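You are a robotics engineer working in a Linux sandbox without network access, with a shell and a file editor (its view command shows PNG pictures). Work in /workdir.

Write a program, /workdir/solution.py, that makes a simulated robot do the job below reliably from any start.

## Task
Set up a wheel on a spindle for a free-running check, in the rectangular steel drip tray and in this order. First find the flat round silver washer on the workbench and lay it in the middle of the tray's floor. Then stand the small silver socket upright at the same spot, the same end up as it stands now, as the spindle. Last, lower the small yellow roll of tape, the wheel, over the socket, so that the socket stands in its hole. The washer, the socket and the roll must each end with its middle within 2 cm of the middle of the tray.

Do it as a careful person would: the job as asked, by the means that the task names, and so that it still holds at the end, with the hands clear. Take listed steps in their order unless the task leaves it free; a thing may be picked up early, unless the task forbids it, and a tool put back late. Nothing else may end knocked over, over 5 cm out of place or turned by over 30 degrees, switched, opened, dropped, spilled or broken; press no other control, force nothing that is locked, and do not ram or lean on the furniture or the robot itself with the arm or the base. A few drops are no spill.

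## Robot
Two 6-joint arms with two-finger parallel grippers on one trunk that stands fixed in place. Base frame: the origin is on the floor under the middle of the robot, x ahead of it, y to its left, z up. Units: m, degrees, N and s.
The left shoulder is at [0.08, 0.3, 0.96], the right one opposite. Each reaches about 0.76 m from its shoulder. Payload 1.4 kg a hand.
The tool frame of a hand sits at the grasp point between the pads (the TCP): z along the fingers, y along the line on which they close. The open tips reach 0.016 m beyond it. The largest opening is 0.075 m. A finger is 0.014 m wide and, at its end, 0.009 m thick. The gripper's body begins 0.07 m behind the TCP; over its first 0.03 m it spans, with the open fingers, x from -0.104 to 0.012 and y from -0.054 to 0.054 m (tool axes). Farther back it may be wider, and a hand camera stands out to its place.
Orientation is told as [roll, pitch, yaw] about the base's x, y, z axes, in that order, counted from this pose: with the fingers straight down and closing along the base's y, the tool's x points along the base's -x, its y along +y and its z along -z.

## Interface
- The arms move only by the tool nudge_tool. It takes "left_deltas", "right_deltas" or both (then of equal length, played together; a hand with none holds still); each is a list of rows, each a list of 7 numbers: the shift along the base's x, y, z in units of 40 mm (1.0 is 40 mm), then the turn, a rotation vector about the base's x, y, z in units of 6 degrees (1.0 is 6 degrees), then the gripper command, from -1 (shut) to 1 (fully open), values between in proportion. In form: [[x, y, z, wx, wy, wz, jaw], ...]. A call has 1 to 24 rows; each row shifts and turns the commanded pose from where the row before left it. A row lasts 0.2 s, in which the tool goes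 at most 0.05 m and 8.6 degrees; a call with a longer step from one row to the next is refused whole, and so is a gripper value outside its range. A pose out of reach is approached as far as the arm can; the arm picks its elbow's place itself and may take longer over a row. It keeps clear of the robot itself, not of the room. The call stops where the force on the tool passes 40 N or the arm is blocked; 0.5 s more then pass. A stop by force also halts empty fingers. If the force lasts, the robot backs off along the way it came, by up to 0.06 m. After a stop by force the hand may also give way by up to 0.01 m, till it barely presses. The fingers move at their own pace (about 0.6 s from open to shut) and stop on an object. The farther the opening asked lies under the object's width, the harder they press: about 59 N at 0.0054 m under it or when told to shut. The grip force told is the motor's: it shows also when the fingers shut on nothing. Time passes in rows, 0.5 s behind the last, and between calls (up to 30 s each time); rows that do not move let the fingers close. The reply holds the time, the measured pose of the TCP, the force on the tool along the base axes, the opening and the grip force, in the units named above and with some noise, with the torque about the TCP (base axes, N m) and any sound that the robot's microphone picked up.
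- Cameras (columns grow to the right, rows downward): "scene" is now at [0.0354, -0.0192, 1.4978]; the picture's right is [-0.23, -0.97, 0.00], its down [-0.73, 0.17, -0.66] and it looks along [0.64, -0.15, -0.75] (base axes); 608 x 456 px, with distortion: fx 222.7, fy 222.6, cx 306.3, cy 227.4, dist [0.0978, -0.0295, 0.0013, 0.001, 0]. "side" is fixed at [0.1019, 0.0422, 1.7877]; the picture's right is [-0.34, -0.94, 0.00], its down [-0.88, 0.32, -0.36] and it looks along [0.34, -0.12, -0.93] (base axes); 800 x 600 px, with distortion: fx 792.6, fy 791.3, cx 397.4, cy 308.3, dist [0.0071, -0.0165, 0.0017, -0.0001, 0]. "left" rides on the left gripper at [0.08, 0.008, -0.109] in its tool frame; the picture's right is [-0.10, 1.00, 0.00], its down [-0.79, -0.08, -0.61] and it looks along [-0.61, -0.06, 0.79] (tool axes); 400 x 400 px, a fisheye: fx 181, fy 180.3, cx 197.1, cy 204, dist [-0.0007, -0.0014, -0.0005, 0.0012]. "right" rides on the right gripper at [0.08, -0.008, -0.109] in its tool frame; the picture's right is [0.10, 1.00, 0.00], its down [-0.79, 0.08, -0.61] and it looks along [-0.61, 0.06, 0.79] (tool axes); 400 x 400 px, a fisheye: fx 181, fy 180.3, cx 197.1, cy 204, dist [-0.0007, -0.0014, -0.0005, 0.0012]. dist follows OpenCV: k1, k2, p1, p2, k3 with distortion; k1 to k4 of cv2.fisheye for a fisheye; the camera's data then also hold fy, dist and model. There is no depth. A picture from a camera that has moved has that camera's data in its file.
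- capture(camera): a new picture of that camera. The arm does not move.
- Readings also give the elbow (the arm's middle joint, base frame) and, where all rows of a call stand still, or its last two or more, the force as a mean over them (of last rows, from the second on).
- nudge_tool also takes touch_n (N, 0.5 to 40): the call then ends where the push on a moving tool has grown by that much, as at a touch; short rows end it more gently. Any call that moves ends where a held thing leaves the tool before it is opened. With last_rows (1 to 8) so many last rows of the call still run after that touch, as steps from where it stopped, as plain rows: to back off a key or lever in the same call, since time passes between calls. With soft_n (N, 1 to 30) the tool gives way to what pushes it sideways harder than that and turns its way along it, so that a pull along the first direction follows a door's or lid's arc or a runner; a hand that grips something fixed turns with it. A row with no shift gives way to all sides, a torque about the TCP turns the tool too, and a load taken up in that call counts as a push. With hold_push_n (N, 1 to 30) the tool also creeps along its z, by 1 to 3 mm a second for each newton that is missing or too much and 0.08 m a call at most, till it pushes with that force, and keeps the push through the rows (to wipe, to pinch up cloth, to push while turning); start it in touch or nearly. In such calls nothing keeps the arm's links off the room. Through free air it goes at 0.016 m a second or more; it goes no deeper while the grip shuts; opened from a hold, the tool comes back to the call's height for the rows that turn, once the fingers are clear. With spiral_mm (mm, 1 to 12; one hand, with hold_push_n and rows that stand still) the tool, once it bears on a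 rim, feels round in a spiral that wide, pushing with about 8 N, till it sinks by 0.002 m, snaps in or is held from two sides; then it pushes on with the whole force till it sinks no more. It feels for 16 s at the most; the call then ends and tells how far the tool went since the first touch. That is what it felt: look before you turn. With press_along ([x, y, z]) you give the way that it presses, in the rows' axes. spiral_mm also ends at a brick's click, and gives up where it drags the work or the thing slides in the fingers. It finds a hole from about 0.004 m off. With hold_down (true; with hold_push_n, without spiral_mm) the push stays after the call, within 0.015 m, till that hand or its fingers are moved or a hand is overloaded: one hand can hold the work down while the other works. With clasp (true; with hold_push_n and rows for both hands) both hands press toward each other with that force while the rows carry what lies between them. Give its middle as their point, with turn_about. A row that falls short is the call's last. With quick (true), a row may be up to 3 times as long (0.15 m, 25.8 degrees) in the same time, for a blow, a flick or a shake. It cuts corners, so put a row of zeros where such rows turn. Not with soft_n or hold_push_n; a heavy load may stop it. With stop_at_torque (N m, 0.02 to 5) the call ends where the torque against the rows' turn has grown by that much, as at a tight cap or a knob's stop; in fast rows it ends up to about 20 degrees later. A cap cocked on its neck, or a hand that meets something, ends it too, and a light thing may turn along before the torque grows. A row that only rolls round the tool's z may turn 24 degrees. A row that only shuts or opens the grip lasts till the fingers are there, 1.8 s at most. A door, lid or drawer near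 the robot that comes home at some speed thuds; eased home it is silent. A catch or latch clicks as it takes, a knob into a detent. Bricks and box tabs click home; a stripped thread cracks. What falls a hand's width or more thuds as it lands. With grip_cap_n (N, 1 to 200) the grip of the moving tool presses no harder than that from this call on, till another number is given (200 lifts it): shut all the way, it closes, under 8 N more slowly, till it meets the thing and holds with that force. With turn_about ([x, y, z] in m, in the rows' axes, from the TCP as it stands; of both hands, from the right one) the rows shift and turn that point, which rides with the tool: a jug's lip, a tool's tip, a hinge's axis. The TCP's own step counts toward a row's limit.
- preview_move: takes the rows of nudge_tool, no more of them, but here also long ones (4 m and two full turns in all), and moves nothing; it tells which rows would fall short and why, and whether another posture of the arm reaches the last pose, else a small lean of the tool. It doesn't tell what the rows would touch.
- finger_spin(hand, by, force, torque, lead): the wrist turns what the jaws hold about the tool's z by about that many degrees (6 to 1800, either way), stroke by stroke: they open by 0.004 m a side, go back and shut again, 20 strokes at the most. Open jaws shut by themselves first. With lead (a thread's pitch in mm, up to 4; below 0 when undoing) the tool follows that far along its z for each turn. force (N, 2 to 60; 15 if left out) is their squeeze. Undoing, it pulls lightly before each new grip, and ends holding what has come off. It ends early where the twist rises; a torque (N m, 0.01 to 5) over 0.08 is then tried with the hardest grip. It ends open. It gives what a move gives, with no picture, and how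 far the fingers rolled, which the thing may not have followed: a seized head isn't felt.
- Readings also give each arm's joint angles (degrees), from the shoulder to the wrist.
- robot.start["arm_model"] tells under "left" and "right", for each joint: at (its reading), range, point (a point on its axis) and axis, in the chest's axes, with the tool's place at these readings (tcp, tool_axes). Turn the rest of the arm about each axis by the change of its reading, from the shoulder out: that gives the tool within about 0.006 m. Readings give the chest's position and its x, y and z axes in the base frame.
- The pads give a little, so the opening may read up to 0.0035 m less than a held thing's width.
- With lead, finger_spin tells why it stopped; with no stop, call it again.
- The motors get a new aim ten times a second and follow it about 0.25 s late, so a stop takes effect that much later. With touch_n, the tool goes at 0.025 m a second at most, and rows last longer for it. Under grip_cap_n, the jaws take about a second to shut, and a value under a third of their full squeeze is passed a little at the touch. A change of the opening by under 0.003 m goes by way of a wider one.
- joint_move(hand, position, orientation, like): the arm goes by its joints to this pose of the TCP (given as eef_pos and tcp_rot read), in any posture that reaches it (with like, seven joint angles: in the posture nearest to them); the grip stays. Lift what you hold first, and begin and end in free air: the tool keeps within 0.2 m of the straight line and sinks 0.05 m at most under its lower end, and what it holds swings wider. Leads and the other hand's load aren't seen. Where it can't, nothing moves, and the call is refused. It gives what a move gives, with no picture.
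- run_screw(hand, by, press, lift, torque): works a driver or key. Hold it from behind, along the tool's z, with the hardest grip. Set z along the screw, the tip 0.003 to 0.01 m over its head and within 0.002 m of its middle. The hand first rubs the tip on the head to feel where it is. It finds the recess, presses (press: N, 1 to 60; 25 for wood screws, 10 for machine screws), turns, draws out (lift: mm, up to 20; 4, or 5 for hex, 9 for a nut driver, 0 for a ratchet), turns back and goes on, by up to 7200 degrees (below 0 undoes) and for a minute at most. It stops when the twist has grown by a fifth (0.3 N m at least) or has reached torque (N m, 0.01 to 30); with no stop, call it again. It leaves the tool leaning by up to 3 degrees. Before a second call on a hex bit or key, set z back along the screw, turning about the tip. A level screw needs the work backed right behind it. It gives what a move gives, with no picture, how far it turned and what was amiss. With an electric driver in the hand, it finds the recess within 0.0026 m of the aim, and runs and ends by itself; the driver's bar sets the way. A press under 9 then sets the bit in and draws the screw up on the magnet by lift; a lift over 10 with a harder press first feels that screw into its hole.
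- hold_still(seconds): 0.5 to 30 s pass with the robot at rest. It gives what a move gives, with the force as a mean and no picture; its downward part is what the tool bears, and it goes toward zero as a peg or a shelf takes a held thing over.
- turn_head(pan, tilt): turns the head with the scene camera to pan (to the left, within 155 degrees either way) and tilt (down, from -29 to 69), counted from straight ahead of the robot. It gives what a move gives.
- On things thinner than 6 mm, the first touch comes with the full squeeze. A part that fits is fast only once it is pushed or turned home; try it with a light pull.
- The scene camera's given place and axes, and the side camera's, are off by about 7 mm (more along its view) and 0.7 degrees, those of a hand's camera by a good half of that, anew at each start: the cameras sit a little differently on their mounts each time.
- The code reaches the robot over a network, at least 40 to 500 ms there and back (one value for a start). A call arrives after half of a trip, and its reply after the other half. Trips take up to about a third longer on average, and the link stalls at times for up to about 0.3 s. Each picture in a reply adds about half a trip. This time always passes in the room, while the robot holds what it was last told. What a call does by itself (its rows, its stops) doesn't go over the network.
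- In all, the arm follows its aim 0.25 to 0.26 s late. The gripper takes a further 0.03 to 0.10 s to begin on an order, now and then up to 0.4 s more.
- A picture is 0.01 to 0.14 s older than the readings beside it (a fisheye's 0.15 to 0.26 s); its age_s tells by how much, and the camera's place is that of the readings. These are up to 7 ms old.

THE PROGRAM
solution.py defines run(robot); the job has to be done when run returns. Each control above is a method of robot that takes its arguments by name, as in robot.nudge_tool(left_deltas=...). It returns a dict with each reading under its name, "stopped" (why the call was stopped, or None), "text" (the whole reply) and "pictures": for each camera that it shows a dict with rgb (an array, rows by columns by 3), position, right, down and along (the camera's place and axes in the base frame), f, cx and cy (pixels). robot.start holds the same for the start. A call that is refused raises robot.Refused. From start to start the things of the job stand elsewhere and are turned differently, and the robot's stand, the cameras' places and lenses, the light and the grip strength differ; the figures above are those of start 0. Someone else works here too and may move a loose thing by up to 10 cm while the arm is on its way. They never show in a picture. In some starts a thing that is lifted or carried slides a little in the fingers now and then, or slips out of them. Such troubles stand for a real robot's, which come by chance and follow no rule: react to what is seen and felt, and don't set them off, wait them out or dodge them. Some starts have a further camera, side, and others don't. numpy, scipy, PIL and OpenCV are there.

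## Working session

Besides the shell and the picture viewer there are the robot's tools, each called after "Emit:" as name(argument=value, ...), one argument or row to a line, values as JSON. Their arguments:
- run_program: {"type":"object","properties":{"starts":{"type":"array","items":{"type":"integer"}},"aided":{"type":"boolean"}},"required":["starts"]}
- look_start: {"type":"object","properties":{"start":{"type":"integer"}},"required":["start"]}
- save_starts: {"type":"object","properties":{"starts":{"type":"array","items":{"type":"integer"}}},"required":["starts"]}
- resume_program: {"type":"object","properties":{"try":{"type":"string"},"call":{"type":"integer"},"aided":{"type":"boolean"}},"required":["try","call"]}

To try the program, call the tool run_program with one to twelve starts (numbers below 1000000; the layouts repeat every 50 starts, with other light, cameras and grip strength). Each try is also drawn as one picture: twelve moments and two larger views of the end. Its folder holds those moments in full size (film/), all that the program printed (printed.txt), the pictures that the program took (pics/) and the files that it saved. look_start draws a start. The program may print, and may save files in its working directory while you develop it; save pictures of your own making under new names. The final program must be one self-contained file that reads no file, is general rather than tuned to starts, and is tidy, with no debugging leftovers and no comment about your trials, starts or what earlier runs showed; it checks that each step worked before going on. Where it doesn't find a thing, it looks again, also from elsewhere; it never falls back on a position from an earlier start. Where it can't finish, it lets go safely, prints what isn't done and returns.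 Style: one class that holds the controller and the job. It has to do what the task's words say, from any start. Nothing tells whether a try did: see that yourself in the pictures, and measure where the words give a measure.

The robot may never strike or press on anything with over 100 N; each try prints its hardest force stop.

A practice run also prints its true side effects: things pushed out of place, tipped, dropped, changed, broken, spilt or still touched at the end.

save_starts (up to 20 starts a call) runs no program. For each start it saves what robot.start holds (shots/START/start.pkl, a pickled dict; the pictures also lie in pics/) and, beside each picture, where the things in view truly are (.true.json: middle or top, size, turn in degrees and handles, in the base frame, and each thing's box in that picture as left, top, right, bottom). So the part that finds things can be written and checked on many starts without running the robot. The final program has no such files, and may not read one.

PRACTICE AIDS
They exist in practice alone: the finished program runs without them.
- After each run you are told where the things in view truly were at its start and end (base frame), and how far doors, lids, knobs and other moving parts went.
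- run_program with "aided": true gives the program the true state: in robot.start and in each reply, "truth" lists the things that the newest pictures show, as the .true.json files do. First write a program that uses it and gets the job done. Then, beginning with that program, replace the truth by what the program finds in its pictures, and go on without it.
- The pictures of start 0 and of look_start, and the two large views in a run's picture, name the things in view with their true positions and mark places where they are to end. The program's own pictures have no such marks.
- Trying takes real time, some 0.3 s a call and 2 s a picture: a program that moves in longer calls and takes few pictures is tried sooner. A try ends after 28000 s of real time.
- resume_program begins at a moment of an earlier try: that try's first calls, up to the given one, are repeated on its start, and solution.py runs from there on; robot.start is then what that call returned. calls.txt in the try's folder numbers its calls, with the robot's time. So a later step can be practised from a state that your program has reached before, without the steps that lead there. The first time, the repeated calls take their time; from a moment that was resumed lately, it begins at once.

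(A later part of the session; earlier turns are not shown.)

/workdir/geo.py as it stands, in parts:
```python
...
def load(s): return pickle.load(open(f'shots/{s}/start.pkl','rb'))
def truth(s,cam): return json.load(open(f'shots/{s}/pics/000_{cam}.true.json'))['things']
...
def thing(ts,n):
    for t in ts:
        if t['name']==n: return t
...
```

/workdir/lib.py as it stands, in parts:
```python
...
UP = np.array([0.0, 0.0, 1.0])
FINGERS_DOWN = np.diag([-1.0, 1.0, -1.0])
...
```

```bash
cd /workdir && python3 t9.py 006_start19 2>&1 | cut -c1-200; cat runs/006_start19/printed.txt | cut -c1-200
```

```text
fingers left [ 3.7 -2.3 -2.3] 0.76 0.0746
 0 start             tool [-0.3  2.4  3.7] tcp err [ 3.2  9.6 -4.5] sd [ 0.2  0.3  0.2] [ 0.1  0.1  0.1] sup 0.87 shown 0.69 0.5s
 1 lat 1             tool [-0.5  2.6  3.6] tcp err [ 1.8  9.5 -8.0] sd [ 0.1  0.3  0.2] [ 0.1  0.1  0.1] sup 0.88 shown 0.70 0.5s
 2 lat 1             tool [-0.4  2.6  3.6] tcp err [ 1.2  8.6 -8.3] sd [ 0.1  0.3  0.2] [ 0.1  0.1  0.1] sup 0.88 shown 0.70 0.5s
 3 lat 1             tool [-0.4  2.6  3.6] tcp err [ 1.0  8.5 -8.3] sd [ 0.1  0.3  0.2] [ 0.1  0.1  0.1] sup 0.88 shown 0.70 0.5s
 4 lat 1             tool [-0.4  2.6  3.6] tcp err [ 1.3  8.2 -7.9] sd [ 0.2  0.3  0.2] [ 0.1  0.1  0.1] sup 0.87 shown 0.70 0.5s
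 5 lat -1            tool [-0.5  2.6  3.5] tcp err [ 1.8  8.8 -8.0] sd [ 0.2  0.3  0.2] [ 0.1  0.1  0.1] sup 0.87 shown 0.70 0.6s
 6 lat -1            tool [-0.5  2.6  3.4] tcp err [ 2.5 10.1 -8.0] sd [ 0.2  0.3  0.2] [ 0.1  0.1  0.1] sup 0.86 shown 0.70 0.5s
 7 lat -1            tool [-1.3  1.1  4.1] tcp err [-9.0 10.2 -6.2] sd [ 0.1  0.3  0.2] [ 0.1  0.2  0.1] sup 0.67 shown 0.71 0.5s
 8 lat -1            tool [-1.3  1.2  4.1] tcp err [-8.6 10.0 -6.6] sd [ 0.1  0.3  0.2] [ 0.1  0.2  0.1] sup 0.67 shown 0.71 0.5s
 9 lat -1            tool [-0.5  2.7  3.4] tcp err [ 2.8 10.4 -8.2] sd [ 0.1  0.3  0.2] [ 0.1  0.1  0.1] sup 0.87 shown 0.68 0.5s
10 lat -1            tool [-0.5  2.6  3.5] tcp err [ 2.9 10.5 -8.2] sd [ 0.1  0.3  0.2] [ 0.1  0.1  0.1] sup 0.87 shown 0.69 0.5s
11 lat 1             tool [-0.5  2.6  3.5] tcp err [ 2.1 10.1 -8.1] sd [ 0.1  0.3  0.2] [ 0.1  0.1  0.1] sup 0.87 shown 0.69 0.5s
12 lat 1             tool [-0.5  2.6  3.7] tcp err [ 1.3  8.8 -8.3] sd [ 0.1  0.3  0.2] [ 0.1  0.1  0.1] sup 0.87 shown 0.69 0.5s
13 lat 1             tool [-0.5  2.6  3.7] tcp err [ 1.1  8.3 -8.3] sd [ 0.1  0.3  0.2] [ 0.1  0.1  0.1] sup 0.88 shown 0.69 0.4s
14 fwd 1             tool [-0.5  2.6  3.7] tcp err [ 1.4  8.3 -7.9] sd [ 0.1  0.3  0.2] [ 0.1  0.1  0.1] sup 0.87 shown 0.68 0.5s
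15 fwd 1             tool [-0.5  2.6  3.6] tcp err [ 1.2  8.3 -7.8] sd [ 0.2  0.3  0.2] [ 0.1  0.1  0.1] sup 0.85 shown 0.67 0.5s
16 fwd 1             tool [-0.5  2.6  3.7] tcp err [ 1.5  8.3 -7.9] sd [ 0.2  0.3  0.2] [ 0.1  0.1  0.1] sup 0.86 shown 0.66 0.6s
17 fwd 1             tool [-0.5  2.6  3.6] tcp err [ 1.5  8.3 -8.0] sd [ 0.2  0.3  0.2] [ 0.1  0.1  0.1] sup 0.84 shown 0.65 0.5s
18 fwd -1            tool [-0.5  2.6  3.6] tcp err [ 1.2  8.7 -8.3] sd [ 0.2  0.3  0.2] [ 0.1  0.1  0.1] sup 0.85 shown 0.66 0.5s
19 fwd -1            tool [-0.4  2.7  3.6] tcp err [ 1.2  8.5 -8.8] sd [ 0.2  0.3  0.2] [ 0.1  0.1  0.1] sup 0.86 shown 0.66 0.5s
20 fwd -1            tool [-0.4  2.7  3.6] tcp err [ 1.4  8.9 -8.9] sd [ 0.1  0.3  0.2] [ 0.1  0.1  0.1] sup 0.85 shown 0.61 0.6s
21 fwd -1            tool [-0.5  2.7  3.6] tcp err [ 1.8  8.9 -8.7] sd [ 0.1  0.3  0.2] [ 0.1  0.1  0.1] sup 0.87 shown 0.64 0.5s
22 fwd -1            tool [-0.5  2.7  3.6] tcp err [ 1.4  9.1 -9.1] sd [ 0.1  0.3  0.2] [ 0.1  0.1  0.1] sup 0.88 shown 0.62 0.5s
23 fwd -1            tool [-0.4  2.7  3.7] tcp err [ 1.0  8.4 -8.5] sd [ 0.1  0.3  0.2] [ 0.1  0.1  0.1] sup 0.86 shown 0.64 0.5s
24 fwd 1             tool [-0.5  2.7  3.6] tcp err [ 1.2  8.5 -8.4] sd [ 0.1  0.3  0.2] [ 0.1  0.1  0.1] sup 0.88 shown 0.63 0.5s
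25 fwd 1             tool [-0.4  2.6  3.6] tcp err [ 1.5  9.0 -8.3] sd [ 0.1  0.3  0.2] [ 0.1  0.1  0.1] sup 0.88 shown 0.67 0.5s
26 fwd 1             tool [-0.5  2.6  3.6] tcp err [ 1.6  8.5 -7.9] sd [ 0.2  0.3  0.2] [ 0.1  0.1  0.1] sup 0.87 shown 0.68 0.4s
27 up 1              tool [-0.5  2.6  3.7] tcp err [ 1.6  8.7 -7.7] sd [ 0.2  0.3  0.2] [ 0.1  0.1  0.1] sup 0.86 shown 0.68 0.4s
28 up 1              tool [-0.5  2.6  3.7] tcp err [ 1.4  8.5 -8.2] sd [ 0.2  0.3  0.2] [ 0.1  0.1  0.1] sup 0.87 shown 0.68 0.4s
29 up 1              tool [-0.5  2.7  3.6] tcp err [ 1.5  8.4 -7.9] sd [ 0.2  0.3  0.2] [ 0.1  0.1  0.1] sup 0.87 shown 0.68 0.4s
30 up 1              tool [-0.5  2.7  3.6] tcp err [ 1.8  8.6 -8.2] sd [ 0.2  0.3  0.2] [ 0.1  0.1  0.1] sup 0.87 shown 0.69 0.5s
31 up -1             tool [-0.5  2.6  3.6] tcp err [ 1.7  8.5 -8.1] sd [ 0.2  0.3  0.2] [ 0.1  0.1  0.1] sup 0.87 shown 0.69 0.5s
32 up -1             tool [-0.5  2.6  3.6] tcp err [ 1.4  8.8 -7.9] sd [ 0.2  0.3  0.2] [ 0.1  0.1  0.1] sup 0.88 shown 0.69 0.4s
33 up -1             tool [-0.5  2.6  3.7] tcp err [ 1.4  8.6 -8.1] sd [ 0.2  0.3  0.2] [ 0.1  0.1  0.1] sup 0.86 shown 0.68 0.4s
34 up -1             tool [-0.5  2.6  3.6] tcp err [ 1.7  8.9 -8.2] sd [ 0.2  0.3  0.2] [ 0.1  0.1  0.1] sup 0.86 shown 0.68 0.5s
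35 up -1             tool [-0.5  2.6  3.7] tcp err [ 1.5  8.8 -8.0] sd [ 0.2  0.3  0.2] [ 0.1  0.1  0.1] sup 0.87 shown 0.68 0.5s
36 up -1             tool [-0.5  2.6  3.6] tcp err [ 1.7  8.3 -7.2] sd [ 0.2  0.3  0.2] [ 0.1  0.1  0.1] sup 0.87 shown 0.68 0.4s
37 up 1              tool [-0.5  2.6  3.6] tcp err [ 1.5  8.7 -7.9] sd [ 0.1  0.3  0.2] [ 0.1  0.1  0.1] sup 0.87 shown 0.67 0.4s
38 up 1              tool [-0.5  2.6  3.6] tcp err [ 1.6  9.2 -8.1] sd [ 0.1  0.3  0.2] [ 0.1  0.1  0.1] sup 0.86 shown 0.67 0.4s
39 up 1              tool [-0.5  2.6  3.6] tcp err [ 1.4  8.5 -8.1] sd [ 0.2  0.3  0.2] [ 0.1  0.1  0.1] sup 0.87 shown 0.68 0.5s
Traceback (most recent call last):
  File "/workdir/t9.py", line 25, in <module>
    cv2.imwrite('v/a.png',np.vstack([np.hstack(ims[:3]),np.hstack(ims[3:6])])[...,::-1])
                                                        ~~~~~~~~~^^^^^^^^^^
ValueError: need at least one array to concatenate
shot0 start t 6.2 [0.4367, -0.0376, 0.9172] [0.2, -23.7, -42.2] F [7.4, -5.5, 3.0] w 0.0746 0.1
shot1 lat 1 t 7.4 [0.4367, -0.0358, 0.9146] [0.2, -23.4, -42.0] F [-0.9, 0.3, 0.1] w 0.0746 0.1
shot2 lat 1 t 8.6 [0.4377, -0.0349, 0.9146] [0.2, -23.4, -41.9] F [2.3, -1.4, 1.4] w 0.0746 0.1
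shot3 lat 1 t 9.8 [0.4381, -0.0344, 0.9145] [0.2, -23.4, -41.9] F [-0.3, -0.5, 0.5] w 0.0746 0.0
shot4 lat 1 t 11.2 [0.4397, -0.0326, 0.9144] [0.2, -23.4, -41.8] F [0.1, -0.8, 1.1] w 0.0746 0.1
shot5 lat -1 t 12.4 [0.4391, -0.0332, 0.9146] [0.2, -23.4, -41.9] F [0.7, -1.7, 1.1] w 0.0746 0.1
shot6 lat -1 t 13.7 [0.4383, -0.0342, 0.9145] [0.2, -23.4, -42.0] F [1.9, -0.5, 1.4] w 0.0746 0.1
shot7 lat -1 t 14.9 [0.4377, -0.0351, 0.9142] [0.2, -23.4, -42.1] F [1.3, -0.9, 0.9] w 0.0746 0.0
shot8 lat -1 t 16.1 [0.4363, -0.0365, 0.9143] [0.2, -23.4, -42.2] F [-1.6, 3.0, -0.9] w 0.0746 0.0
shot9 lat -1 t 17.2 [0.4347, -0.0385, 0.9145] [0.2, -23.4, -42.3] F [1.8, -0.9, 1.3] w 0.0746 0.1
shot10 lat -1 t 18.5 [0.4331, -0.0405, 0.9145] [0.2, -23.4, -42.3] F [1.1, 0.5, 0.6] w 0.0746 0.0
shot11 lat 1 t 19.7 [0.4338, -0.0398, 0.9144] [0.2, -23.4, -42.2] F [1.0, -0.2, 0.6] w 0.0746 0.0
shot12 lat 1 t 21.0 [0.4345, -0.0387, 0.9144] [0.2, -23.4, -42.1] F [-0.7, 0.4, 0.6] w 0.0746 0.0
shot13 lat 1 t 22.2 [0.4354, -0.0378, 0.9143] [0.2, -23.4, -42.0] F [-0.7, 0.9, -0.5] w 0.0746 0.0
shot14 fwd 1 t 23.4 [0.4366, -0.0385, 0.9162] [0.2, -23.7, -42.0] F [-4.9, 4.8, -1.1] w 0.0746 0.0
shot15 fwd 1 t 24.6 [0.4386, -0.0399, 0.9168] [0.2, -23.8, -42.0] F [-5.7, 3.7, -2.2] w 0.0746 0.0
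shot16 fwd 1 t 25.8 [0.4397, -0.0412, 0.9161] [0.2, -23.8, -41.9] F [-5.7, 4.9, -1.3] w 0.0746 0.1
shot17 fwd 1 t 27.0 [0.4416, -0.0429, 0.9165] [0.2, -23.8, -42.0] F [-5.5, 4.7, -1.4] w 0.0746 0.0
shot18 fwd -1 t 28.2 [0.4411, -0.0421, 0.915] [0.2, -23.7, -41.9] F [2.3, -2.1, 0.5] w 0.0746 0.1
shot19 fwd -1 t 29.4 [0.4383, -0.0395, 0.9091] [0.2, -22.7, -41.9] F [4.0, -4.2, 0.1] w 0.0746 0.1
shot20 fwd -1 t 30.6 [0.4364, -0.0379, 0.9056] [0.2, -22.3, -42.0] F [5.4, -4.7, 0.5] w 0.0746 0.1
shot21 fwd -1 t 32.0 [0.4347, -0.0368, 0.9067] [0.2, -22.4, -42.0] F [4.9, -6.0, -0.1] w 0.0746 0.1
shot22 fwd -1 t 33.2 [0.4337, -0.036, 0.9065] [0.2, -22.4, -42.0] F [3.6, -4.7, 1.8] w 0.0746 0.0
shot23 fwd -1 t 34.4 [0.4321, -0.0337, 0.9064] [0.2, -22.4, -41.9] F [4.6, -4.8, 0.1] w 0.0746 0.1
shot24 fwd 1 t 35.6 [0.432, -0.0339, 0.9064] [0.2, -22.4, -41.9] F [-1.2, 1.3, -1.6] w 0.0746 0.0
shot25 fwd 1 t 36.8 [0.4346, -0.0362, 0.9121] [0.2, -23.3, -41.9] F [-2.9, 2.3, -1.8] w 0.0746 0.1
shot26 fwd 1 t 38.0 [0.4371, -0.0383, 0.917] [0.2, -23.9, -41.9] F [-5.0, 4.3, -1.6] w 0.0746 0.1
shot27 up 1 t 39.1 [0.4368, -0.0381, 0.9181] [0.2, -23.9, -41.9] F [-4.6, 3.9, -1.4] w 0.0746 0.0
shot28 up 1 t 40.4 [0.4377, -0.0385, 0.92] [0.2, -23.8, -41.9] F [1.4, -0.8, -0.1] w 0.0746 0.0
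shot29 up 1 t 41.5 [0.4371, -0.0382, 0.9208] [0.2, -23.6, -41.9] F [-4.6, 4.0, -1.0] w 0.0746 0.1
shot30 up 1 t 42.8 [0.437, -0.0385, 0.9232] [0.2, -23.7, -41.9] F [-4.8, 4.1, -2.6] w 0.0746 0.1
shot31 up -1 t 44.0 [0.4373, -0.0385, 0.9231] [0.2, -23.7, -41.9] F [-0.9, 0.4, 1.1] w 0.0746 0.1
shot32 up -1 t 45.2 [0.4382, -0.0391, 0.9223] [0.2, -24.0, -41.9] F [1.6, -1.5, 2.2] w 0.0746 0.0
shot33 up -1 t 46.4 [0.4376, -0.0384, 0.9194] [0.2, -23.7, -41.9] F [1.3, -0.1, 1.6] w 0.0746 0.0
shot34 up -1 t 47.6 [0.4373, -0.0386, 0.917] [0.3, -23.7, -42.0] F [1.6, -0.9, 2.2] w 0.0746 0.1
shot35 up -1 t 48.8 [0.4374, -0.0384, 0.9168] [0.3, -23.7, -41.9] F [0.0, -1.3, 1.2] w 0.0746 0.0
shot36 up -1 t 50.0 [0.4382, -0.0393, 0.9148] [0.3, -23.9, -41.9] F [1.5, -2.1, 2.4] w 0.0746 0.0
shot37 up 1 t 51.2 [0.4374, -0.0383, 0.9134] [0.3, -23.6, -41.9] F [-4.3, 4.0, -1.0] w 0.0746 0.2
shot38 up 1 t 52.4 [0.4369, -0.0382, 0.9139] [0.3, -23.5, -41.9] F [-5.0, 4.4, -1.6] w 0.0746 0.0
shot39 up 1 t 53.6 [0.4371, -0.0379, 0.9162] [0.3, -23.5, -41.9] F [-4.4, 4.0, -1.8] w 0.0746 0.1
```

```bash
cd /workdir && python3 -c "
from geo import *
import pprint
d=load(0); pprint.pprint(d['arm_model'],width=200,compact=True); print([k for k in d])
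d2=load(19); print(d2['arm_model']['left']['tcp'] if 'tcp' in d2['arm_model']['left'] else '')
sh=pickle.load(open('runs/006_start19/shots.pkl','rb')); print(sh[3]['st'])
for t in truth(0,'scene'): print(t)
" | cut -c1-330; cat runs/006_start19/calls.txt | head -12; ls runs runs/006_start19
```

```text
{'left': {'at': [-0.29, 26.72, 0.0, 93.28, 59.99, 89.61, -0.32],
          'axis': [[0.0, 0.0, -1.0], [-0.0051, 1.0, 0.0], [0.0, 0.0, 0.0], [-0.0051, 1.0, 0.0], [-0.0051, 1.0, 0.0], [1.0, 0.0051, 0.0002], [-0.0002, 0.0069, 1.0]],
          'point': [[0.06, 0.3, -0.0409], [0.08, 0.3001, 0.0], [0.08, 0.3001, 0.0], [0.1987, 0.3007, 0.2358], [0.4409, 0.3019, 0.1652], [0.4804, 0.3022, 0.0913], [0.4409, 0.3017, 0.0559]],
          'range': [[-148.0, 173.0], [-88.0, 118.0], [0.0, 0.0], [2.0, 175.0], [-88.0, 88.0], [2.0, 178.0], [-118.0, 118.0]],
          'slides': [False, False, False, False, False, False, False],
          'tcp': [0.3969, 0.3008, -0.0751],
          'tool_axes': [[-1.0, 0.0004, -0.0002], [0.0004, 1.0, -0.0069], [0.0002, -0.0069, -1.0]]},
 'right': {'at': [0.23, 8.04, 0.0, 118.34, 53.59, 90.24, -0.23],
           'axis': [[0.0, 0.0, 1.0], [-0.004, 1.0, 0.0], [0.0, 0.0, 0.0], [-0.004, 1.0, 0.0], [-0.004, 1.0, 0.0], [-1.0, -0.004, -0.0004], [0.0004, -0.0041, -1.0]],
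           'point': [[0.06, -0.3, -0.0409], [0.08, -0.2999, 0.0], [0.08, -0.2999, 0.0], [0.1169, -0.2997, 0.2614], [0.3498, -0.2988, 0.1644], [0.3893, -0.2987, 0.0904], [0.3498, -0.299, 0.0551]],
           'range': [[-148.0, 173.0], [-88.0, 118.0], [0.0, 0.0], [2.0, 175.0], [-88.0, 88.0], [2.0, 178.0], [-118.0, 118.0]],
           'slides': [False, False, False, False, False, False, False],
           'tcp': [0.3059, -0.2999, -0.076],
           'tool_axes': [[-1.0, -0.0081, -0.0004], [-0.0081, 1.0, -0.0041], [0.0004, -0.0041, -1.0]]}}
['stopped', 'text', 'time', 'left_eef_pos', 'left_tcp_rot', 'left_contact_force', 'left_torque', 'left_grip_width', 'left_gripper_force', 'left_joint angles', 'left_elbow', 'right_eef_pos', 'right_tcp_rot', 'right_contact_force', 'right_torque', 'right_grip_width', 'right_gripper_force', 'right_joint angles', 'right_elbow', 'che
[0.3978, 0.2969, -0.0759]
{'stopped': None, 'text': "time: 9.8\nleft_eef_pos: [0.4381, -0.0344, 0.9145]\nleft_tcp_rot: [0.2, -23.4, -41.9]\nleft_contact_force: [-0.3, -0.5, 0.5]\nleft_torque: [0.02, 0.04, 0.0]\nleft_grip_width: 0.0746\nleft_gripper_force: 0.0\nleft_joint angles: [41.5, 42.3, 0.0, 62.1, 52.2, 90.0, -0.3]\nleft_elbow: [0.2075, 0.1685, 1.15
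{'name': 'washer', 'centre': [0.5, -0.319, 0.851], 'size': [0.024, 0.024, 0.003], 'yaw': 8.0, 'tilt': 0, 'foot_top_z': [0.85, 0.853], 'box': [353, 234, 360, 240]}
{'name': 'drip tray', 'top': [0.472, -0.105, 0.854], 'size': [0.274, 0.194], 'yaw': 83.0}
{'name': 'socket', 'centre': [0.573, 0.161, 0.864], 'size': [0.019, 0.018, 0.028], 'yaw': 10.0, 'tilt': 0, 'foot_top_z': [0.85, 0.878], 'box': [216, 238, 224, 247]}
{'name': 'insulating tape', 'centre': [0.457, 0.182, 0.859], 'size': [0.062, 0.062, 0.019], 'yaw': -55.0, 'tilt': 0, 'foot_top_z': [0.85, 0.869], 'box': [200, 264, 223, 285]}
{'name': 'drip tray', 'centre': [0.472, -0.105, 0.875], 'size': [0.28, 0.2, 0.05], 'yaw': 83.0, 'tilt': 0, 'foot_top_z': [0.85, 0.9], 'box': [257, 220, 350, 284]}
{'name': 'sponge', 'centre': [0.69, 0.37, 0.866], 'corners': [[0.726, 0.33, 0.853], [0.713, 0.419, 0.853], [0.654, 0.41, 0.867], [0.667, 0.321, 0.879]], 'top_z': 0.882, 'box': [149, 216, 174, 240]}
{'name': 'filter bowl', 'centre': [0.69, 0.225, 0.91], 'size': [0.074, 0.072, 0.12], 'yaw': -90.0, 'tilt': 0, 'foot_top_z': [0.85, 0.97], 'box': [178, 193, 213, 231]}
{'name': 'metal sleeve', 'centre': [0.69, -0.185, 0.905], 'size': [0.06, 0.058, 0.11], 'yaw': -78.0, 'tilt': 0, 'foot_top_z': [0.85, 0.96], 'box': [302, 181, 317, 213]}
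{'name': 'scouring pad', 'centre': [0.695, -0.405, 0.855], 'corners': [[0.748, -0.475, 0.856], [0.738, -0.329, 0.856], [0.642, -0.335, 0.854], [0.652, -0.481, 0.855]], 'top_z': 0.859, 'box': [338, 187, 380, 210]}
{'name': 'filter bowl', 'centre': [0.8, 0.24, 0.91], 'size': [0.074, 0.072, 0.12], 'yaw': -90.0, 'tilt': 0, 'foot_top_z': [0.85, 0.97], 'box': [178, 175, 210, 208]}
{'name': 'steel parts dish', 'centre': [0.75, 0.51, 0.871], 'size': [0.15, 0.146, 0.042], 'yaw': -90.0, 'tilt': 0, 'foot_top_z': [0.85, 0.892], 'box': [90, 203, 138, 218]}
{'name': 'metal sleeve', 'centre': [0.75, -0.275, 0.905], 'size': [0.06, 0.058, 0.11], 'yaw': -88.0, 'tilt': 0, 'foot_top_z': [0.85, 0.96], 'box': [319, 169, 335, 200]}
1 1.2 s nudge_tool
2 4.3 s nudge_tool
3 5.3 s nudge_tool
4 6.2 s nudge_tool
5 6.3 s capture
6 7.4 s nudge_tool
7 7.5 s capture
8 8.6 s nudge_tool
9 8.7 s capture
10 9.8 s nudge_tool
11 10.1 s capture
12 11.2 s nudge_tool
runs:
003_start0
004_start0
004_start19
005_start0
006_start19

runs/006_start19:
calls.txt
film
film.png
pics
printed.txt
shots.pkl
solution.py
```

```bash
cd /workdir && python3 -c "
import pickle,cv2,numpy as np
sh=pickle.load(open('runs/004_start19/shots.pkl','rb'))
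for i,s in enumerate(sh): print(i,s['cam'],s['tag'],end=' | ')
"; cat sm.py zz.py e2.py
```

```text
0 right washer hi | 1 right washer mid | 2 right washer low | 3 right washer down | 4 right washer shut | 5 right washer lifted | 6 right washer tray hi | 7 right washer tray mid | 8 right washer tray low | 9 right washer tray down | 10 right washer open | 11 right washer after | 12 scene washer after | 13 side washer after | 14 left socket hi | 15 left socket mid | 16 left socket low | 17 left socket down | 18 left socket shut | 19 left socket lifted | 20 left socket tray hi | 21 left socket tray mid | 22 left socket tray low | 23 left socket tray down | 24 left socket open | 25 left socket after | 26 scene socket after | 27 side socket after | 28 left tape hi | 29 left tape mid | 30 left tape low | 31 left tape down | 32 left tape shut | 33 left tape lifted | 34 left tape tray hi | 35 left tape tray mid | 36 left tape tray down | 37 left tape open | 38 left tape after | 39 scene tape after | 40 side tape after | import pickle,sys,cv2,numpy as np
sh=pickle.load(open(sys.argv[1]+'/shots.pkl','rb')); mode=sys.argv[2]; ids=[int(a) for a in sys.argv[3:]]
ims=[]
for i in ids:
    im=sh[i]['pic']['rgb']
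    if mode=='z': im=cv2.resize(im[120:280,120:280],(400,400),interpolation=cv2.INTER_CUBIC)
    else: im=im.copy()
    cv2.putText(im,f"{i} {sh[i]['tag']}",(3,14),0,0.5,(255,0,0),1); ims.append(im)
n=4
while len(ims)%n: ims.append(ims[0]*0)
cv2.imwrite('v/a.png',np.vstack([np.hstack(ims[i:i+n]) for i in range(0,len(ims),n)])[...,::-1])
import pickle,sys,cv2,numpy as np
# args: run:idx:cx:cy:half ...
ims=[];cache={}
for a in sys.argv[1:]:
    r,i,cx,cy,h=a.split(':'); i,cx,cy,h=int(i),int(cx),int(cy),int(h)
    if r not in cache: cache[r]=pickle.load(open(f'runs/{r}/shots.pkl','rb'))
    s=cache[r][i]; im=cv2.getRectSubPix(s['pic']['rgb'],(2*h,2*h),(cx-.5,cy-.5))
    im=cv2.resize(im,(400,400),interpolation=cv2.INTER_CUBIC)
    cv2.putText(im,f"{i} {s['tag']}",(3,14),0,0.5,(255,0,0),1); ims.append(im)
n=4
while len(ims)%n: ims.append(ims[0]*0)
cv2.imwrite('v/a.png',np.vstack([np.hstack(ims[i:i+n]) for i in range(0,len(ims),n)])[...,::-1])
def run(robot):
    x=X(robot)
    try: go(x)
    finally: x.save()
def go(x):
    W,S,P,C=x.T('washer'),x.T('socket'),x.T('insulating tape'),x.T('drip tray')
    x.call('nudge_tool',right_deltas=[[0,0,1,0,0,0,1]]*3,left_deltas=[[0,0,1,0,0,0,1]]*3)
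    for h,name,O,op,zt in [('right','washer',W,0.045,0.84),('left','socket',S,0.05,0.872),('left','tape',P,0.075,0.868)]:
        lean=max(need(h,O,0.95),need(h,C,0.93),10); lean=min(lean,35)
        R=orient(head(h,O),lean)
        print(name,'lean',lean)
        x.goto(h,[*O[:2],0.97],R); x.shot(h,name+' hi')
        x.grip(h,op)
        x.goto(h,[*O[:2],0.92],R); x.shot(h,name+' mid')
        x.goto(h,[*O[:2],0.89],R); x.shot(h,name+' low')
        if name=='washer':
            r=x.shift(h,[0,0,-0.05],step=0.004,touch_n=6); print(r['text'][:0],r['stopped'])
        else: x.goto(h,[*O[:2],zt],R,step=0.01)
        x.shot(h,name+' down'); zg=x.pose(h)[0][2]
        x.grip(h,0); x.shot(h,name+' shut')
        x.goto(h,[*O[:2],0.96],R,it=1); x.shot(h,name+' lifted')
        R=orient(head(h,C),lean)
        x.goto(h,[*C[:2],0.96],R); x.shot(h,name+' tray hi')
        x.goto(h,[*C[:2],0.925],R); x.shot(h,name+' tray mid')
        if name!='tape': x.goto(h,[*C[:2],zg+0.018],R); x.shot(h,name+' tray low')
        r=x.shift(h,[0,0,-0.07],step=0.004,touch_n=6); x.shot(h,name+' tray down')
        x.grip(h,op); x.shot(h,name+' open')
        x.goto(h,[*C[:2],0.96],R,it=1); x.shot(h,name+' after')
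        x.goto(h,[0.36,0.36 if h=='left' else -0.36,1.0],orient(0,10),it=1)
        x.shot('scene',name+' after'); x.shot('side',name+' after')
```

```bash
cd /workdir && python3 sm.py runs/004_start19 z 1 2 4 9 16 18 22 23 30 32 35 36
```

```text
(no output)
```

View /workdir/v/a.png

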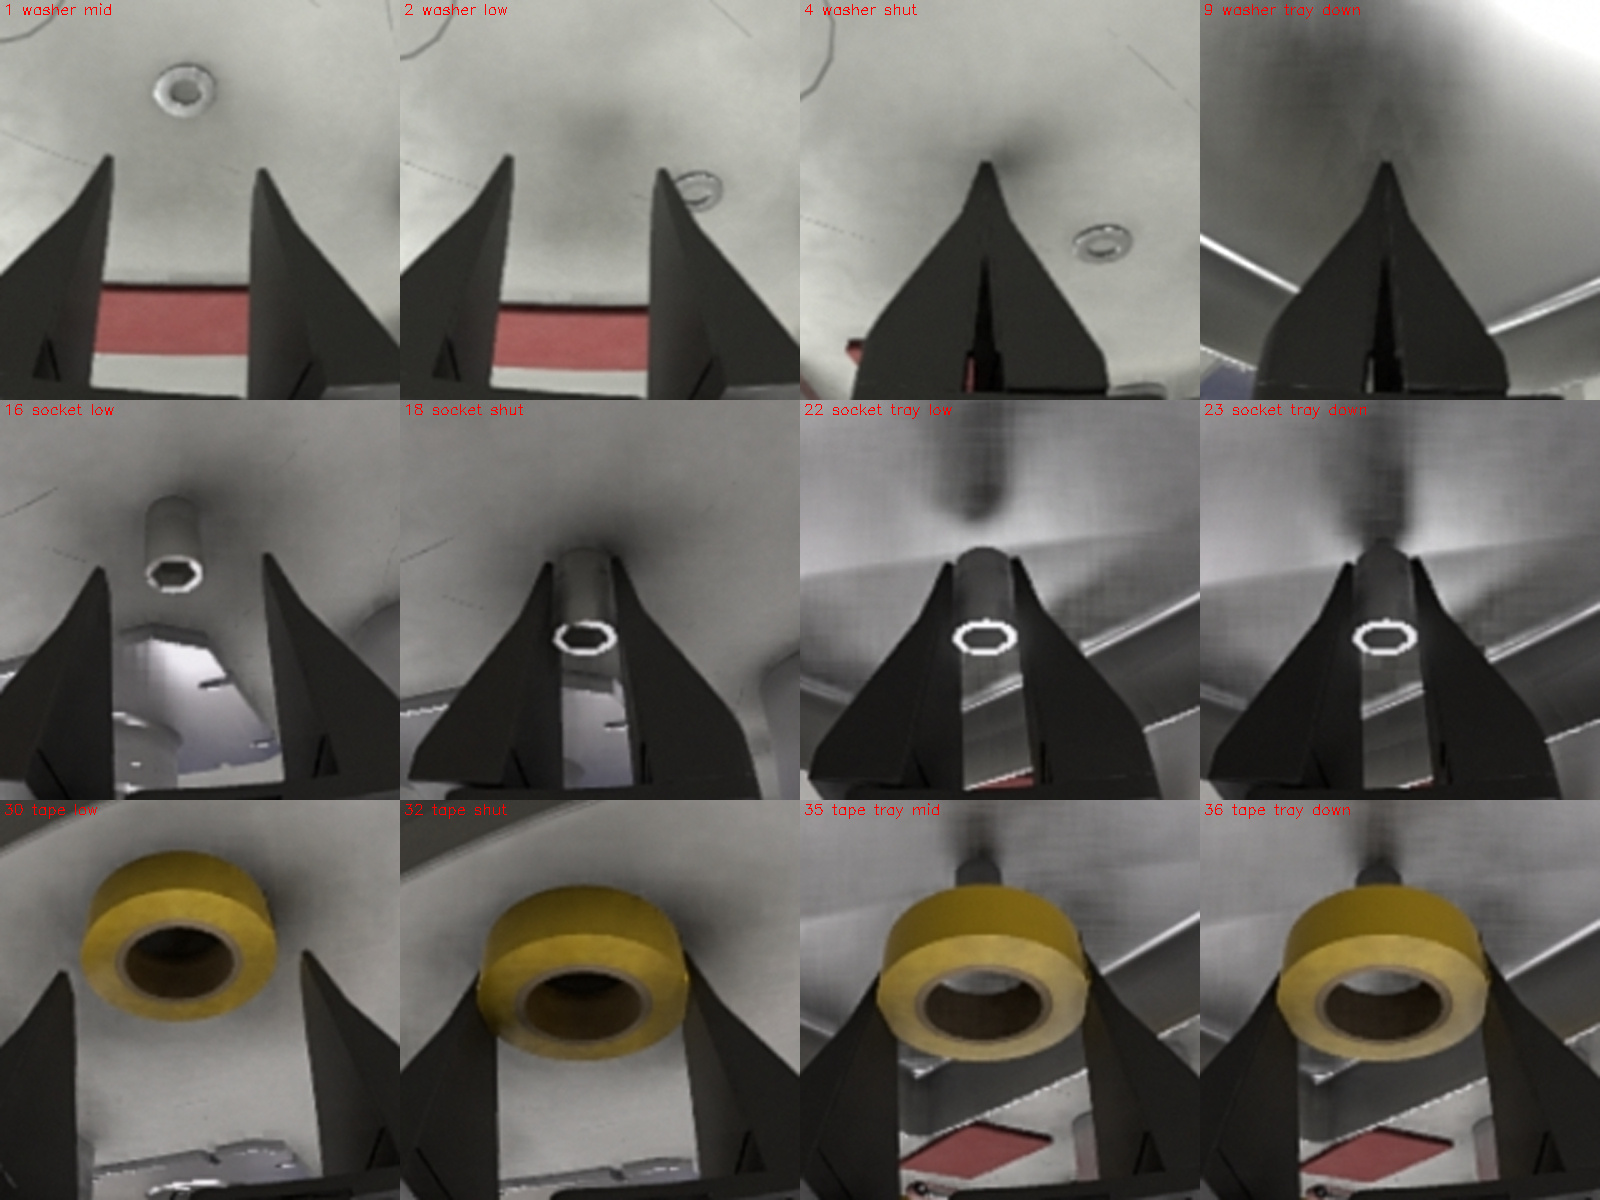

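```bash
cd /workdir && cat > kin.py <<'EOF'
from lib import *
ARM_AXIS={"left":np.array([0.06,0.3,0.96]),"right":np.array([0.06,-0.3,0.96])}
UPPER,FORE,WRIST=0.264,0.2523,0.074
def ik(hand,tcp,R):
    w=tcp-0.1664*R[:,2]-0.044*R[:,0]-ARM_AXIS[hand]
    j1=np.arctan2(w[1],w[0]); out=np.array([np.cos(j1),np.sin(j1),0]); n=np.cross(UP,out)
    z=R[:,2]; j5abs=np.arctan2(-z[2],z@out)   # pitch down from level
    u=np.cos(j5abs)*out-np.sin(j5abs)*UP
    j6=np.arcsin(z@n)
    a6=np.cross(u,n)
    j7=np.arctan2(a6@R[:,1],-a6@R[:,0])
    q=w-WRIST*u; r,h=q@out-0.02,q[2]; d=np.hypot(r,h)
    c=(d*d-UPPER**2-FORE**2)/(2*UPPER*FORE); el=np.arccos(np.clip(c,-1,1))
    j2=np.arctan2(r,h)-np.arctan2(FORE*np.sin(el),UPPER+FORE*np.cos(el))
    j4=el+np.radians(13.75)
    j5=j5abs+np.pi/2-j2-j4
    return np.degrees([j1,j2,j4,j5,j6,j7]),d
if __name__=='__main__':
    import pickle
    np.set_printoptions(precision=2,suppress=True,linewidth=200,sign=' ',floatmode='fixed')
    for run in('004_start19','005_start0'):
      for s in pickle.load(open(f'runs/{run}/shots.pkl','rb'))[::4]:
        st=s['st']; h=s['cam']
        if h not in ARM_AXIS: continue
        R=Rotation.from_euler('xyz',st[h+'_tcp_rot'],degrees=True).as_matrix()@FINGERS_DOWN
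        print(h,ik(h,np.array(st[h+'_eef_pos']),R)[0],np.delete(st[h+'_joint angles'],2))
    sh=pickle.load(open('runs/006_start19/shots.pkl','rb')); st=sh[0]['st']; h='left'
    p=np.array(st[h+'_eef_pos']); R=Rotation.from_euler('xyz',st[h+'_tcp_rot'],degrees=True).as_matrix()@FINGERS_DOWN
    from geo import thing
    C=thing(sh[0]['truth'],'drip tray'); C=C.get('top',C.get('centre'))
    a=np.arctan2(C[1]-.3,C[0]-.06); f=np.array([np.cos(a),np.sin(a),0]); D=dict(lat=np.cross(UP,f),fwd=f,up=UP)
    q0=ik(h,p,R)[0]
    for s in sh[1:]:
        n,k=s['tag'].split(); p=p+D[n]*int(k)*.002; st=s['st']
        qm=ik(h,np.array(st[h+'_eef_pos']),Rotation.from_euler('xyz',st[h+'_tcp_rot'],degrees=True).as_matrix()@FINGERS_DOWN)[0]
        qc=ik(h,p,R)[0]
        print(f"{s['tag']:7s}",'cmd',(qc-q0)[:4],'meas',(qm-q0)[:4],'lag',(qm-qc)[:4],st[h+'_joint angles'][:5])
EOF
python3 kin.py
```

```text
right [-0.89 27.74 70.66 71.00 -0.22  0.11] [-0.90 27.80 70.60 71.10 90.20  0.10]
right [-1.09 30.00 91.72 47.98 -0.07 -0.19] [-1.10 30.00 91.70 47.90 90.00 -0.20]
right [34.98 45.38 62.13 62.59 -0.20 -0.02] [ 35.00  45.40  62.20  62.50  90.20   0.00]
left [-8.43 37.99 73.36 49.15  0.01  0.25] [ 8.40 38.00 73.40 49.10 90.00 -0.20]
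left [-42.04  52.24  32.61  75.75   0.11  -0.04] [ 42.10  52.20  32.70  75.70  90.10   0.00]
left [-42.04  47.83  59.63  53.24   0.08   0.06] [ 42.00  47.80  59.70  53.20  90.10   0.00]
left [-12.35   0.03 106.44  54.32  -0.08   0.23] [ 12.30   0.10 106.40  54.40  89.90  -0.20]
left [-12.67   5.62 124.19  30.89  -0.84  -0.16] [  12.70    5.70  124.20   30.80   89.10    0.20]
left [-41.99  48.11  49.04  63.65  -0.04   0.11] [42.00 48.10 49.00 63.60 89.90 -0.10]
lat 1   cmd [ 0.24  0.00 -0.00  0.00] meas [ 0.15  0.02  0.49 -0.21] lag [-0.09  0.02  0.50 -0.21] [41.7, 42.3, 0.0, 62.1, 52.3]
lat 1   cmd [ 0.48  0.01 -0.01  0.00] meas [ 0.30  0.06  0.42 -0.18] lag [-0.17  0.06  0.43 -0.18] [41.6, 42.3, 0.0, 62.1, 52.2]
lat 1   cmd [ 0.72  0.01 -0.02  0.01] meas [ 0.38  0.05  0.46 -0.21] lag [-0.34  0.04  0.48 -0.22] [41.5, 42.3, 0.0, 62.1, 52.2]
lat 1   cmd [ 0.96  0.02 -0.04  0.02] meas [ 0.66  0.06  0.47 -0.23] lag [-0.29  0.03  0.51 -0.25] [41.3, 42.3, 0.0, 62.1, 52.2]
lat -1  cmd [ 0.72  0.01 -0.02  0.01] meas [ 0.57  0.04  0.46 -0.20] lag [-0.15  0.03  0.48 -0.21] [41.4, 42.3, 0.0, 62.1, 52.2]
lat -1  cmd [ 0.48  0.01 -0.01  0.00] meas [ 0.42  0.06  0.45 -0.21] lag [-0.06  0.05  0.46 -0.21] [41.5, 42.3, 0.0, 62.1, 52.2]
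lat -1  cmd [ 0.24  0.00 -0.00  0.00] meas [ 0.30  0.10  0.44 -0.24] lag [ 0.06  0.10  0.45 -0.25] [41.7, 42.3, 0.0, 62.1, 52.2]
lat -1  cmd [ 0.00  0.00  0.00  0.00] meas [ 0.07  0.07  0.48 -0.24] lag [ 0.07  0.07  0.48 -0.24] [41.9, 42.3, 0.0, 62.1, 52.2]
lat -1  cmd [-0.24  0.00 -0.00  0.00] meas [-0.23  0.11  0.36 -0.17] lag [ 0.00  0.11  0.36 -0.17] [42.2, 42.3, 0.0, 62.1, 52.2]
lat -1  cmd [-0.48  0.00 -0.01  0.00] meas [-0.54  0.16  0.28 -0.13] lag [-0.06  0.15  0.29 -0.14] [42.5, 42.3, 0.0, 62.1, 52.2]
lat 1   cmd [-0.24  0.00 -0.00  0.00] meas [-0.43  0.17  0.28 -0.15] lag [-0.19  0.17  0.28 -0.15] [42.3, 42.3, 0.0, 62.1, 52.2]
lat 1   cmd [ 0.00  0.00  0.00  0.00] meas [-0.28  0.11  0.39 -0.19] lag [-0.28  0.11  0.39 -0.19] [42.2, 42.3, 0.0, 62.1, 52.2]
lat 1   cmd [ 0.24  0.00 -0.00  0.00] meas [-0.13  0.13  0.38 -0.20] lag [-0.37  0.13  0.38 -0.20] [42.1, 42.3, 0.0, 62.2, 52.1]
fwd 1   cmd [ 0.24  0.59 -1.01  0.42] meas [-0.10  0.16 -0.04 -0.12] lag [-0.34 -0.43  0.97 -0.53] [42.0, 42.3, 0.0, 61.7, 52.2]
fwd 1   cmd [ 0.24  1.19 -2.03  0.84] meas [-0.06  0.75 -1.16  0.32] lag [-0.30 -0.44  0.87 -0.53] [42.0, 42.9, 0.0, 60.6, 52.7]
fwd 1   cmd [ 0.24  1.80 -3.08  1.28] meas [-0.10  1.25 -1.87  0.52] lag [-0.33 -0.55  1.21 -0.77] [42.0, 43.5, 0.0, 59.9, 52.9]
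fwd 1   cmd [ 0.23  2.42 -4.16  1.74] meas [-0.09  2.03 -3.30  1.17] lag [-0.32 -0.39  0.85 -0.56] [42.0, 44.2, 0.0, 58.5, 53.5]
fwd -1  cmd [ 0.24  1.80 -3.08  1.28] meas [-0.06  1.87 -2.71  0.84] lag [-0.30  0.07  0.37 -0.44] [42.0, 44.2, 0.0, 58.8, 53.4]
fwd -1  cmd [ 0.24  1.19 -2.03  0.84] meas [-0.06  1.97 -1.76  0.79] lag [-0.29  0.78  0.28 -0.06] [42.0, 44.2, 0.0, 59.9, 53.2]
fwd -1  cmd [ 0.24  0.59 -1.01  0.42] meas [-0.06  1.74 -0.65  0.31] lag [-0.30  1.15  0.36 -0.11] [42.0, 43.9, 0.0, 61.0, 52.7]
fwd -1  cmd [ 0.24  0.00 -0.00  0.00] meas [-0.10  1.03  0.35 -0.08] lag [-0.34  1.03  0.35 -0.08] [42.0, 43.3, 0.0, 62.0, 52.3]
fwd -1  cmd [ 0.24 -0.58  0.98 -0.40] meas [-0.11  0.66  1.03 -0.39] lag [-0.35  1.24  0.05  0.02] [42.0, 42.7, 0.0, 63.0, 51.8]
fwd -1  cmd [ 0.24 -1.15  1.95 -0.80] meas [-0.04 -0.11  2.37 -0.96] lag [-0.28  1.03  0.42 -0.16] [42.0, 42.1, 0.0, 64.0, 51.5]
fwd 1   cmd [ 0.24 -0.58  0.98 -0.40] meas [-0.06 -0.10  2.34 -0.94] lag [-0.30  0.48  1.36 -0.54] [42.0, 42.1, 0.0, 64.1, 51.4]
fwd 1   cmd [ 0.24  0.00 -0.00  0.00] meas [-0.06 -0.22  1.45 -0.82] lag [-0.30 -0.22  1.45 -0.83] [42.0, 42.1, 0.0, 63.0, 51.7]
fwd 1   cmd [ 0.24  0.59 -1.01  0.42] meas [-0.05 -0.02  0.12 -0.30] lag [-0.28 -0.61  1.13 -0.72] [42.0, 42.1, 0.0, 61.9, 52.0]
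up 1    cmd [ 0.24  0.60 -1.47  0.87] meas [-0.05 -0.12  0.05 -0.13] lag [-0.29 -0.72  1.52 -1.00] [42.0, 42.1, 0.0, 61.7, 52.3]
up 1    cmd [ 0.24  0.61 -1.94  1.34] meas [-0.02  0.28 -1.09  0.71] lag [-0.25 -0.33  0.85 -0.63] [42.0, 42.5, 0.0, 60.7, 53.1]
up 1    cmd [ 0.24  0.62 -2.42  1.80] meas [-0.04  0.34 -1.42  1.18] lag [-0.28 -0.28  1.01 -0.62] [42.0, 42.5, 0.0, 60.4, 53.5]
up 1    cmd [ 0.24  0.64 -2.91  2.27] meas [-0.07  0.26 -1.81  1.55] lag [-0.31 -0.38  1.10 -0.72] [42.0, 42.5, 0.0, 59.9, 53.9]
up -1   cmd [ 0.24  0.62 -2.42  1.80] meas [-0.05  0.33 -1.90  1.57] lag [-0.29 -0.29  0.52 -0.23] [42.0, 42.5, 0.0, 59.9, 53.9]
up -1   cmd [ 0.24  0.61 -1.94  1.34] meas [-0.03  0.27 -1.55  0.98] lag [-0.27 -0.33  0.39 -0.35] [42.0, 42.5, 0.0, 60.1, 53.5]
up -1   cmd [ 0.24  0.60 -1.47  0.87] meas [-0.02  0.36 -1.11  0.75] lag [-0.25 -0.24  0.36 -0.12] [42.0, 42.5, 0.0, 60.7, 53.1]
up -1   cmd [ 0.24  0.59 -1.01  0.42] meas [-0.09  0.33 -0.51  0.19] lag [-0.32 -0.26  0.49 -0.23] [42.0, 42.5, 0.0, 61.2, 52.6]
up -1   cmd [ 0.24  0.59 -0.55 -0.04] meas [-0.07  0.31 -0.44  0.13] lag [-0.30 -0.28  0.11  0.17] [42.0, 42.6, 0.0, 61.2, 52.5]
up -1   cmd [ 0.24  0.59 -0.11 -0.49] meas [-0.08  0.42 -0.13 -0.49] lag [-0.32 -0.17 -0.02 -0.00] [42.0, 42.6, 0.0, 61.6, 51.9]
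up 1    cmd [ 0.24  0.59 -0.55 -0.04] meas [-0.06  0.42  0.13 -0.44] lag [-0.30 -0.17  0.68 -0.41] [42.0, 42.6, 0.0, 61.9, 51.9]
up 1    cmd [ 0.24  0.59 -1.01  0.42] meas [-0.09  0.41  0.01 -0.21] lag [-0.33 -0.18  1.01 -0.63] [42.0, 42.6, 0.0, 61.8, 52.1]
up 1    cmd [ 0.24  0.60 -1.47  0.87] meas [-0.05  0.39 -0.48  0.29] lag [-0.28 -0.20  0.99 -0.58] [41.9, 42.6, 0.0, 61.3, 52.6]
```

```bash
cd /workdir && python3 -c "
import pickle,cv2,numpy as np
from geo import *
sh=pickle.load(open('runs/004_start19/shots.pkl','rb')); s0=pickle.load(open('runs/004_start0/shots.pkl','rb'))
a=[sh[26]['pic']['rgb'],s0[26]['pic']['rgb'],load(8)['pictures']['scene']['rgb'],load(24)['pictures']['scene']['rgb']]
a=[cv2.resize(x,None,fx=1.3,fy=1.3,interpolation=cv2.INTER_CUBIC) for x in a]
cv2.imwrite('v/a.png',np.vstack([np.hstack(a[:2]),np.hstack(a[2:])])[...,::-1])
import glob
al={}
for s in range(40):
  for f in glob.glob(f'shots/{s}/pics/*.true.json'):
    for t in json.load(open(f))['things']:
      if s==0: al[(t['name'],tuple(t.get('centre',t.get('top',[0]))))]=t.get('size')
for k,v in sorted(al.items()): print(k,v)
"
```

```text
('drip tray', (0.472, -0.105, 0.854)) [0.274, 0.194]
('drip tray', (0.472, -0.105, 0.875)) [0.28, 0.2, 0.05]
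('filter bowl', (0.69, 0.225, 0.91)) [0.074, 0.072, 0.12]
('filter bowl', (0.8, 0.24, 0.91)) [0.074, 0.072, 0.12]
('insulating tape', (0.457, 0.182, 0.859)) [0.062, 0.062, 0.019]
('metal sleeve', (0.69, -0.185, 0.905)) [0.06, 0.058, 0.11]
('metal sleeve', (0.75, -0.275, 0.905)) [0.06, 0.058, 0.11]
('scouring pad', (0.695, -0.405, 0.855)) None
('socket', (0.573, 0.161, 0.864)) [0.019, 0.018, 0.028]
('sponge', (0.69, 0.37, 0.866)) None
('steel parts dish', (0.75, 0.51, 0.871)) [0.15, 0.146, 0.042]
('washer', (0.5, -0.319, 0.851)) [0.024, 0.024, 0.003]
```

View /workdir/v/a.png

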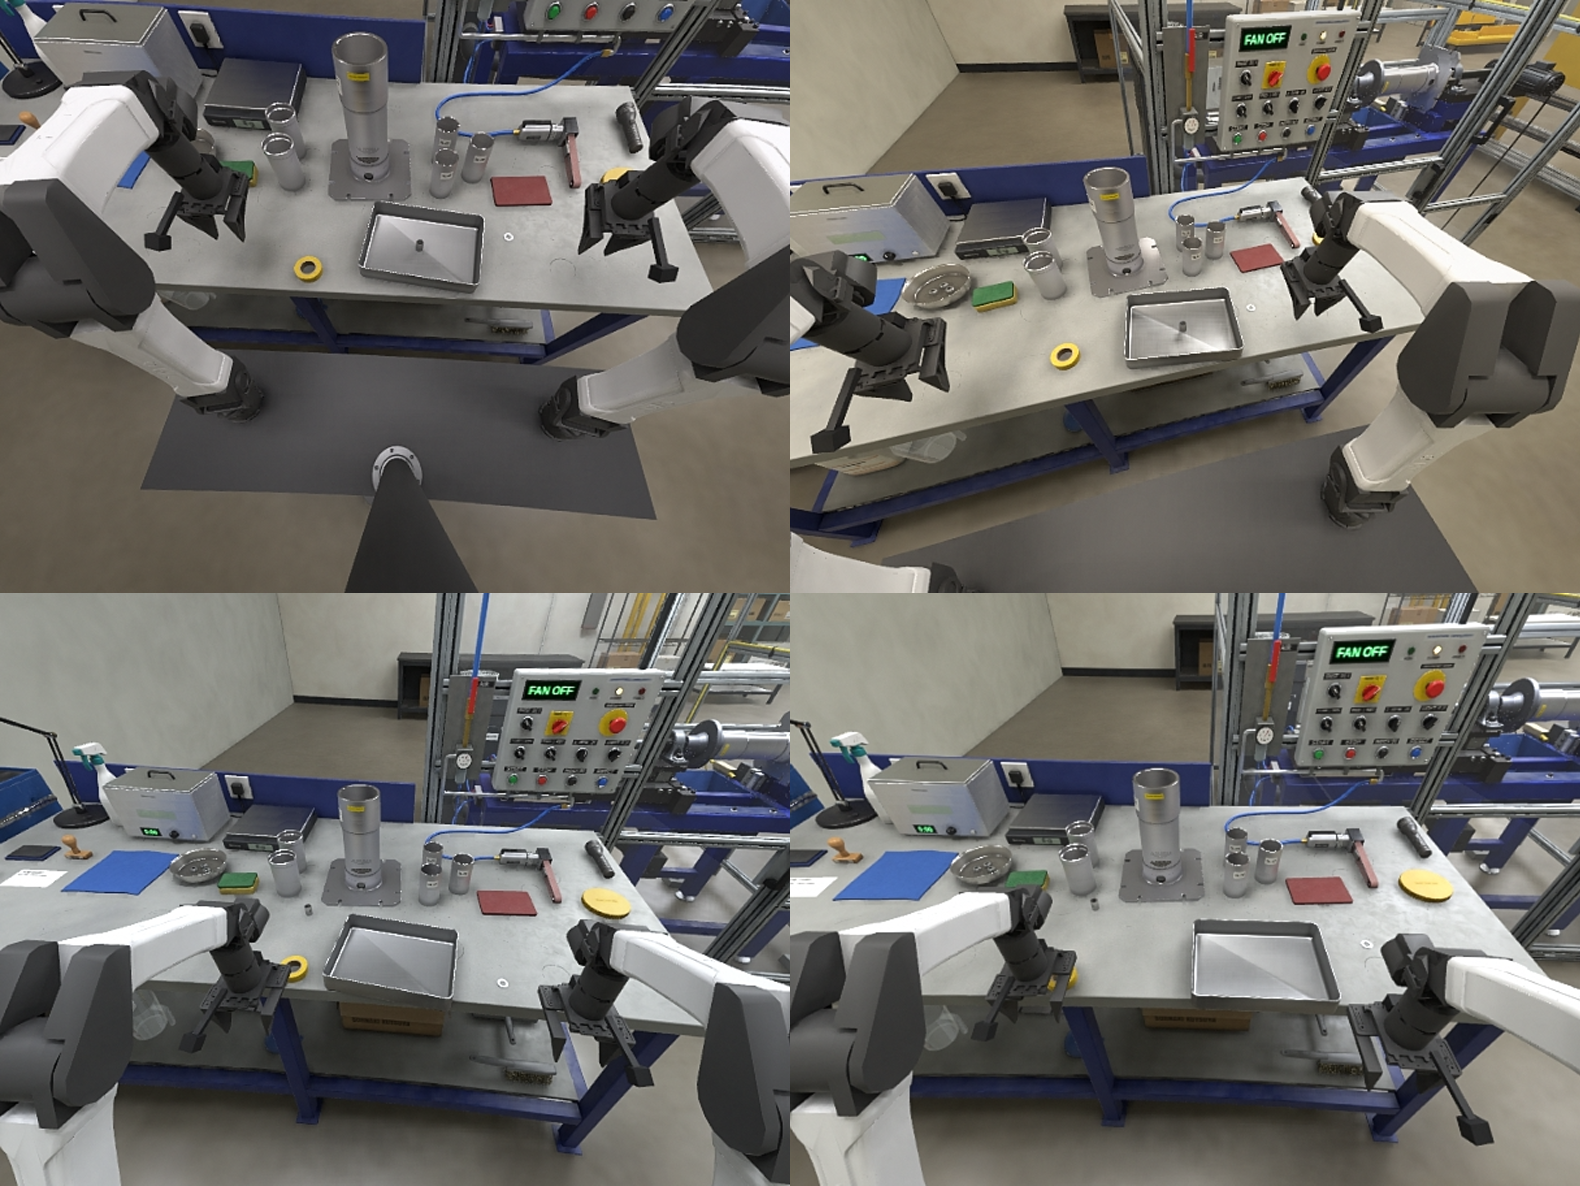

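```bash
cd /workdir && cat > t10.py <<'EOF'
from geo import *
rows=[]
for name in('washer','socket'):
    ims=[]
    for s in range(40):
        t=thing(truth(s,'scene'),name)
        if not t or 'box' not in t: im=np.zeros((144,144,3),np.uint8)
        else:
            b=t['box']; im=cv2.getRectSubPix(load(s)['pictures']['scene']['rgb'],(24,24),((b[0]+b[2])//2-.5,(b[1]+b[3])//2-.5))
            im=cv2.resize(im,(144,144),interpolation=cv2.INTER_NEAREST)
        cv2.putText(im,str(s),(2,12),0,.45,(255,0,0)); ims.append(im)
    rows+=[np.hstack(ims[i:i+10]) for i in range(0,40,10)]
cv2.imwrite('v/a.png',np.vstack(rows)[...,::-1])
EOF
python3 t10.py
```

```text
(no output)
```

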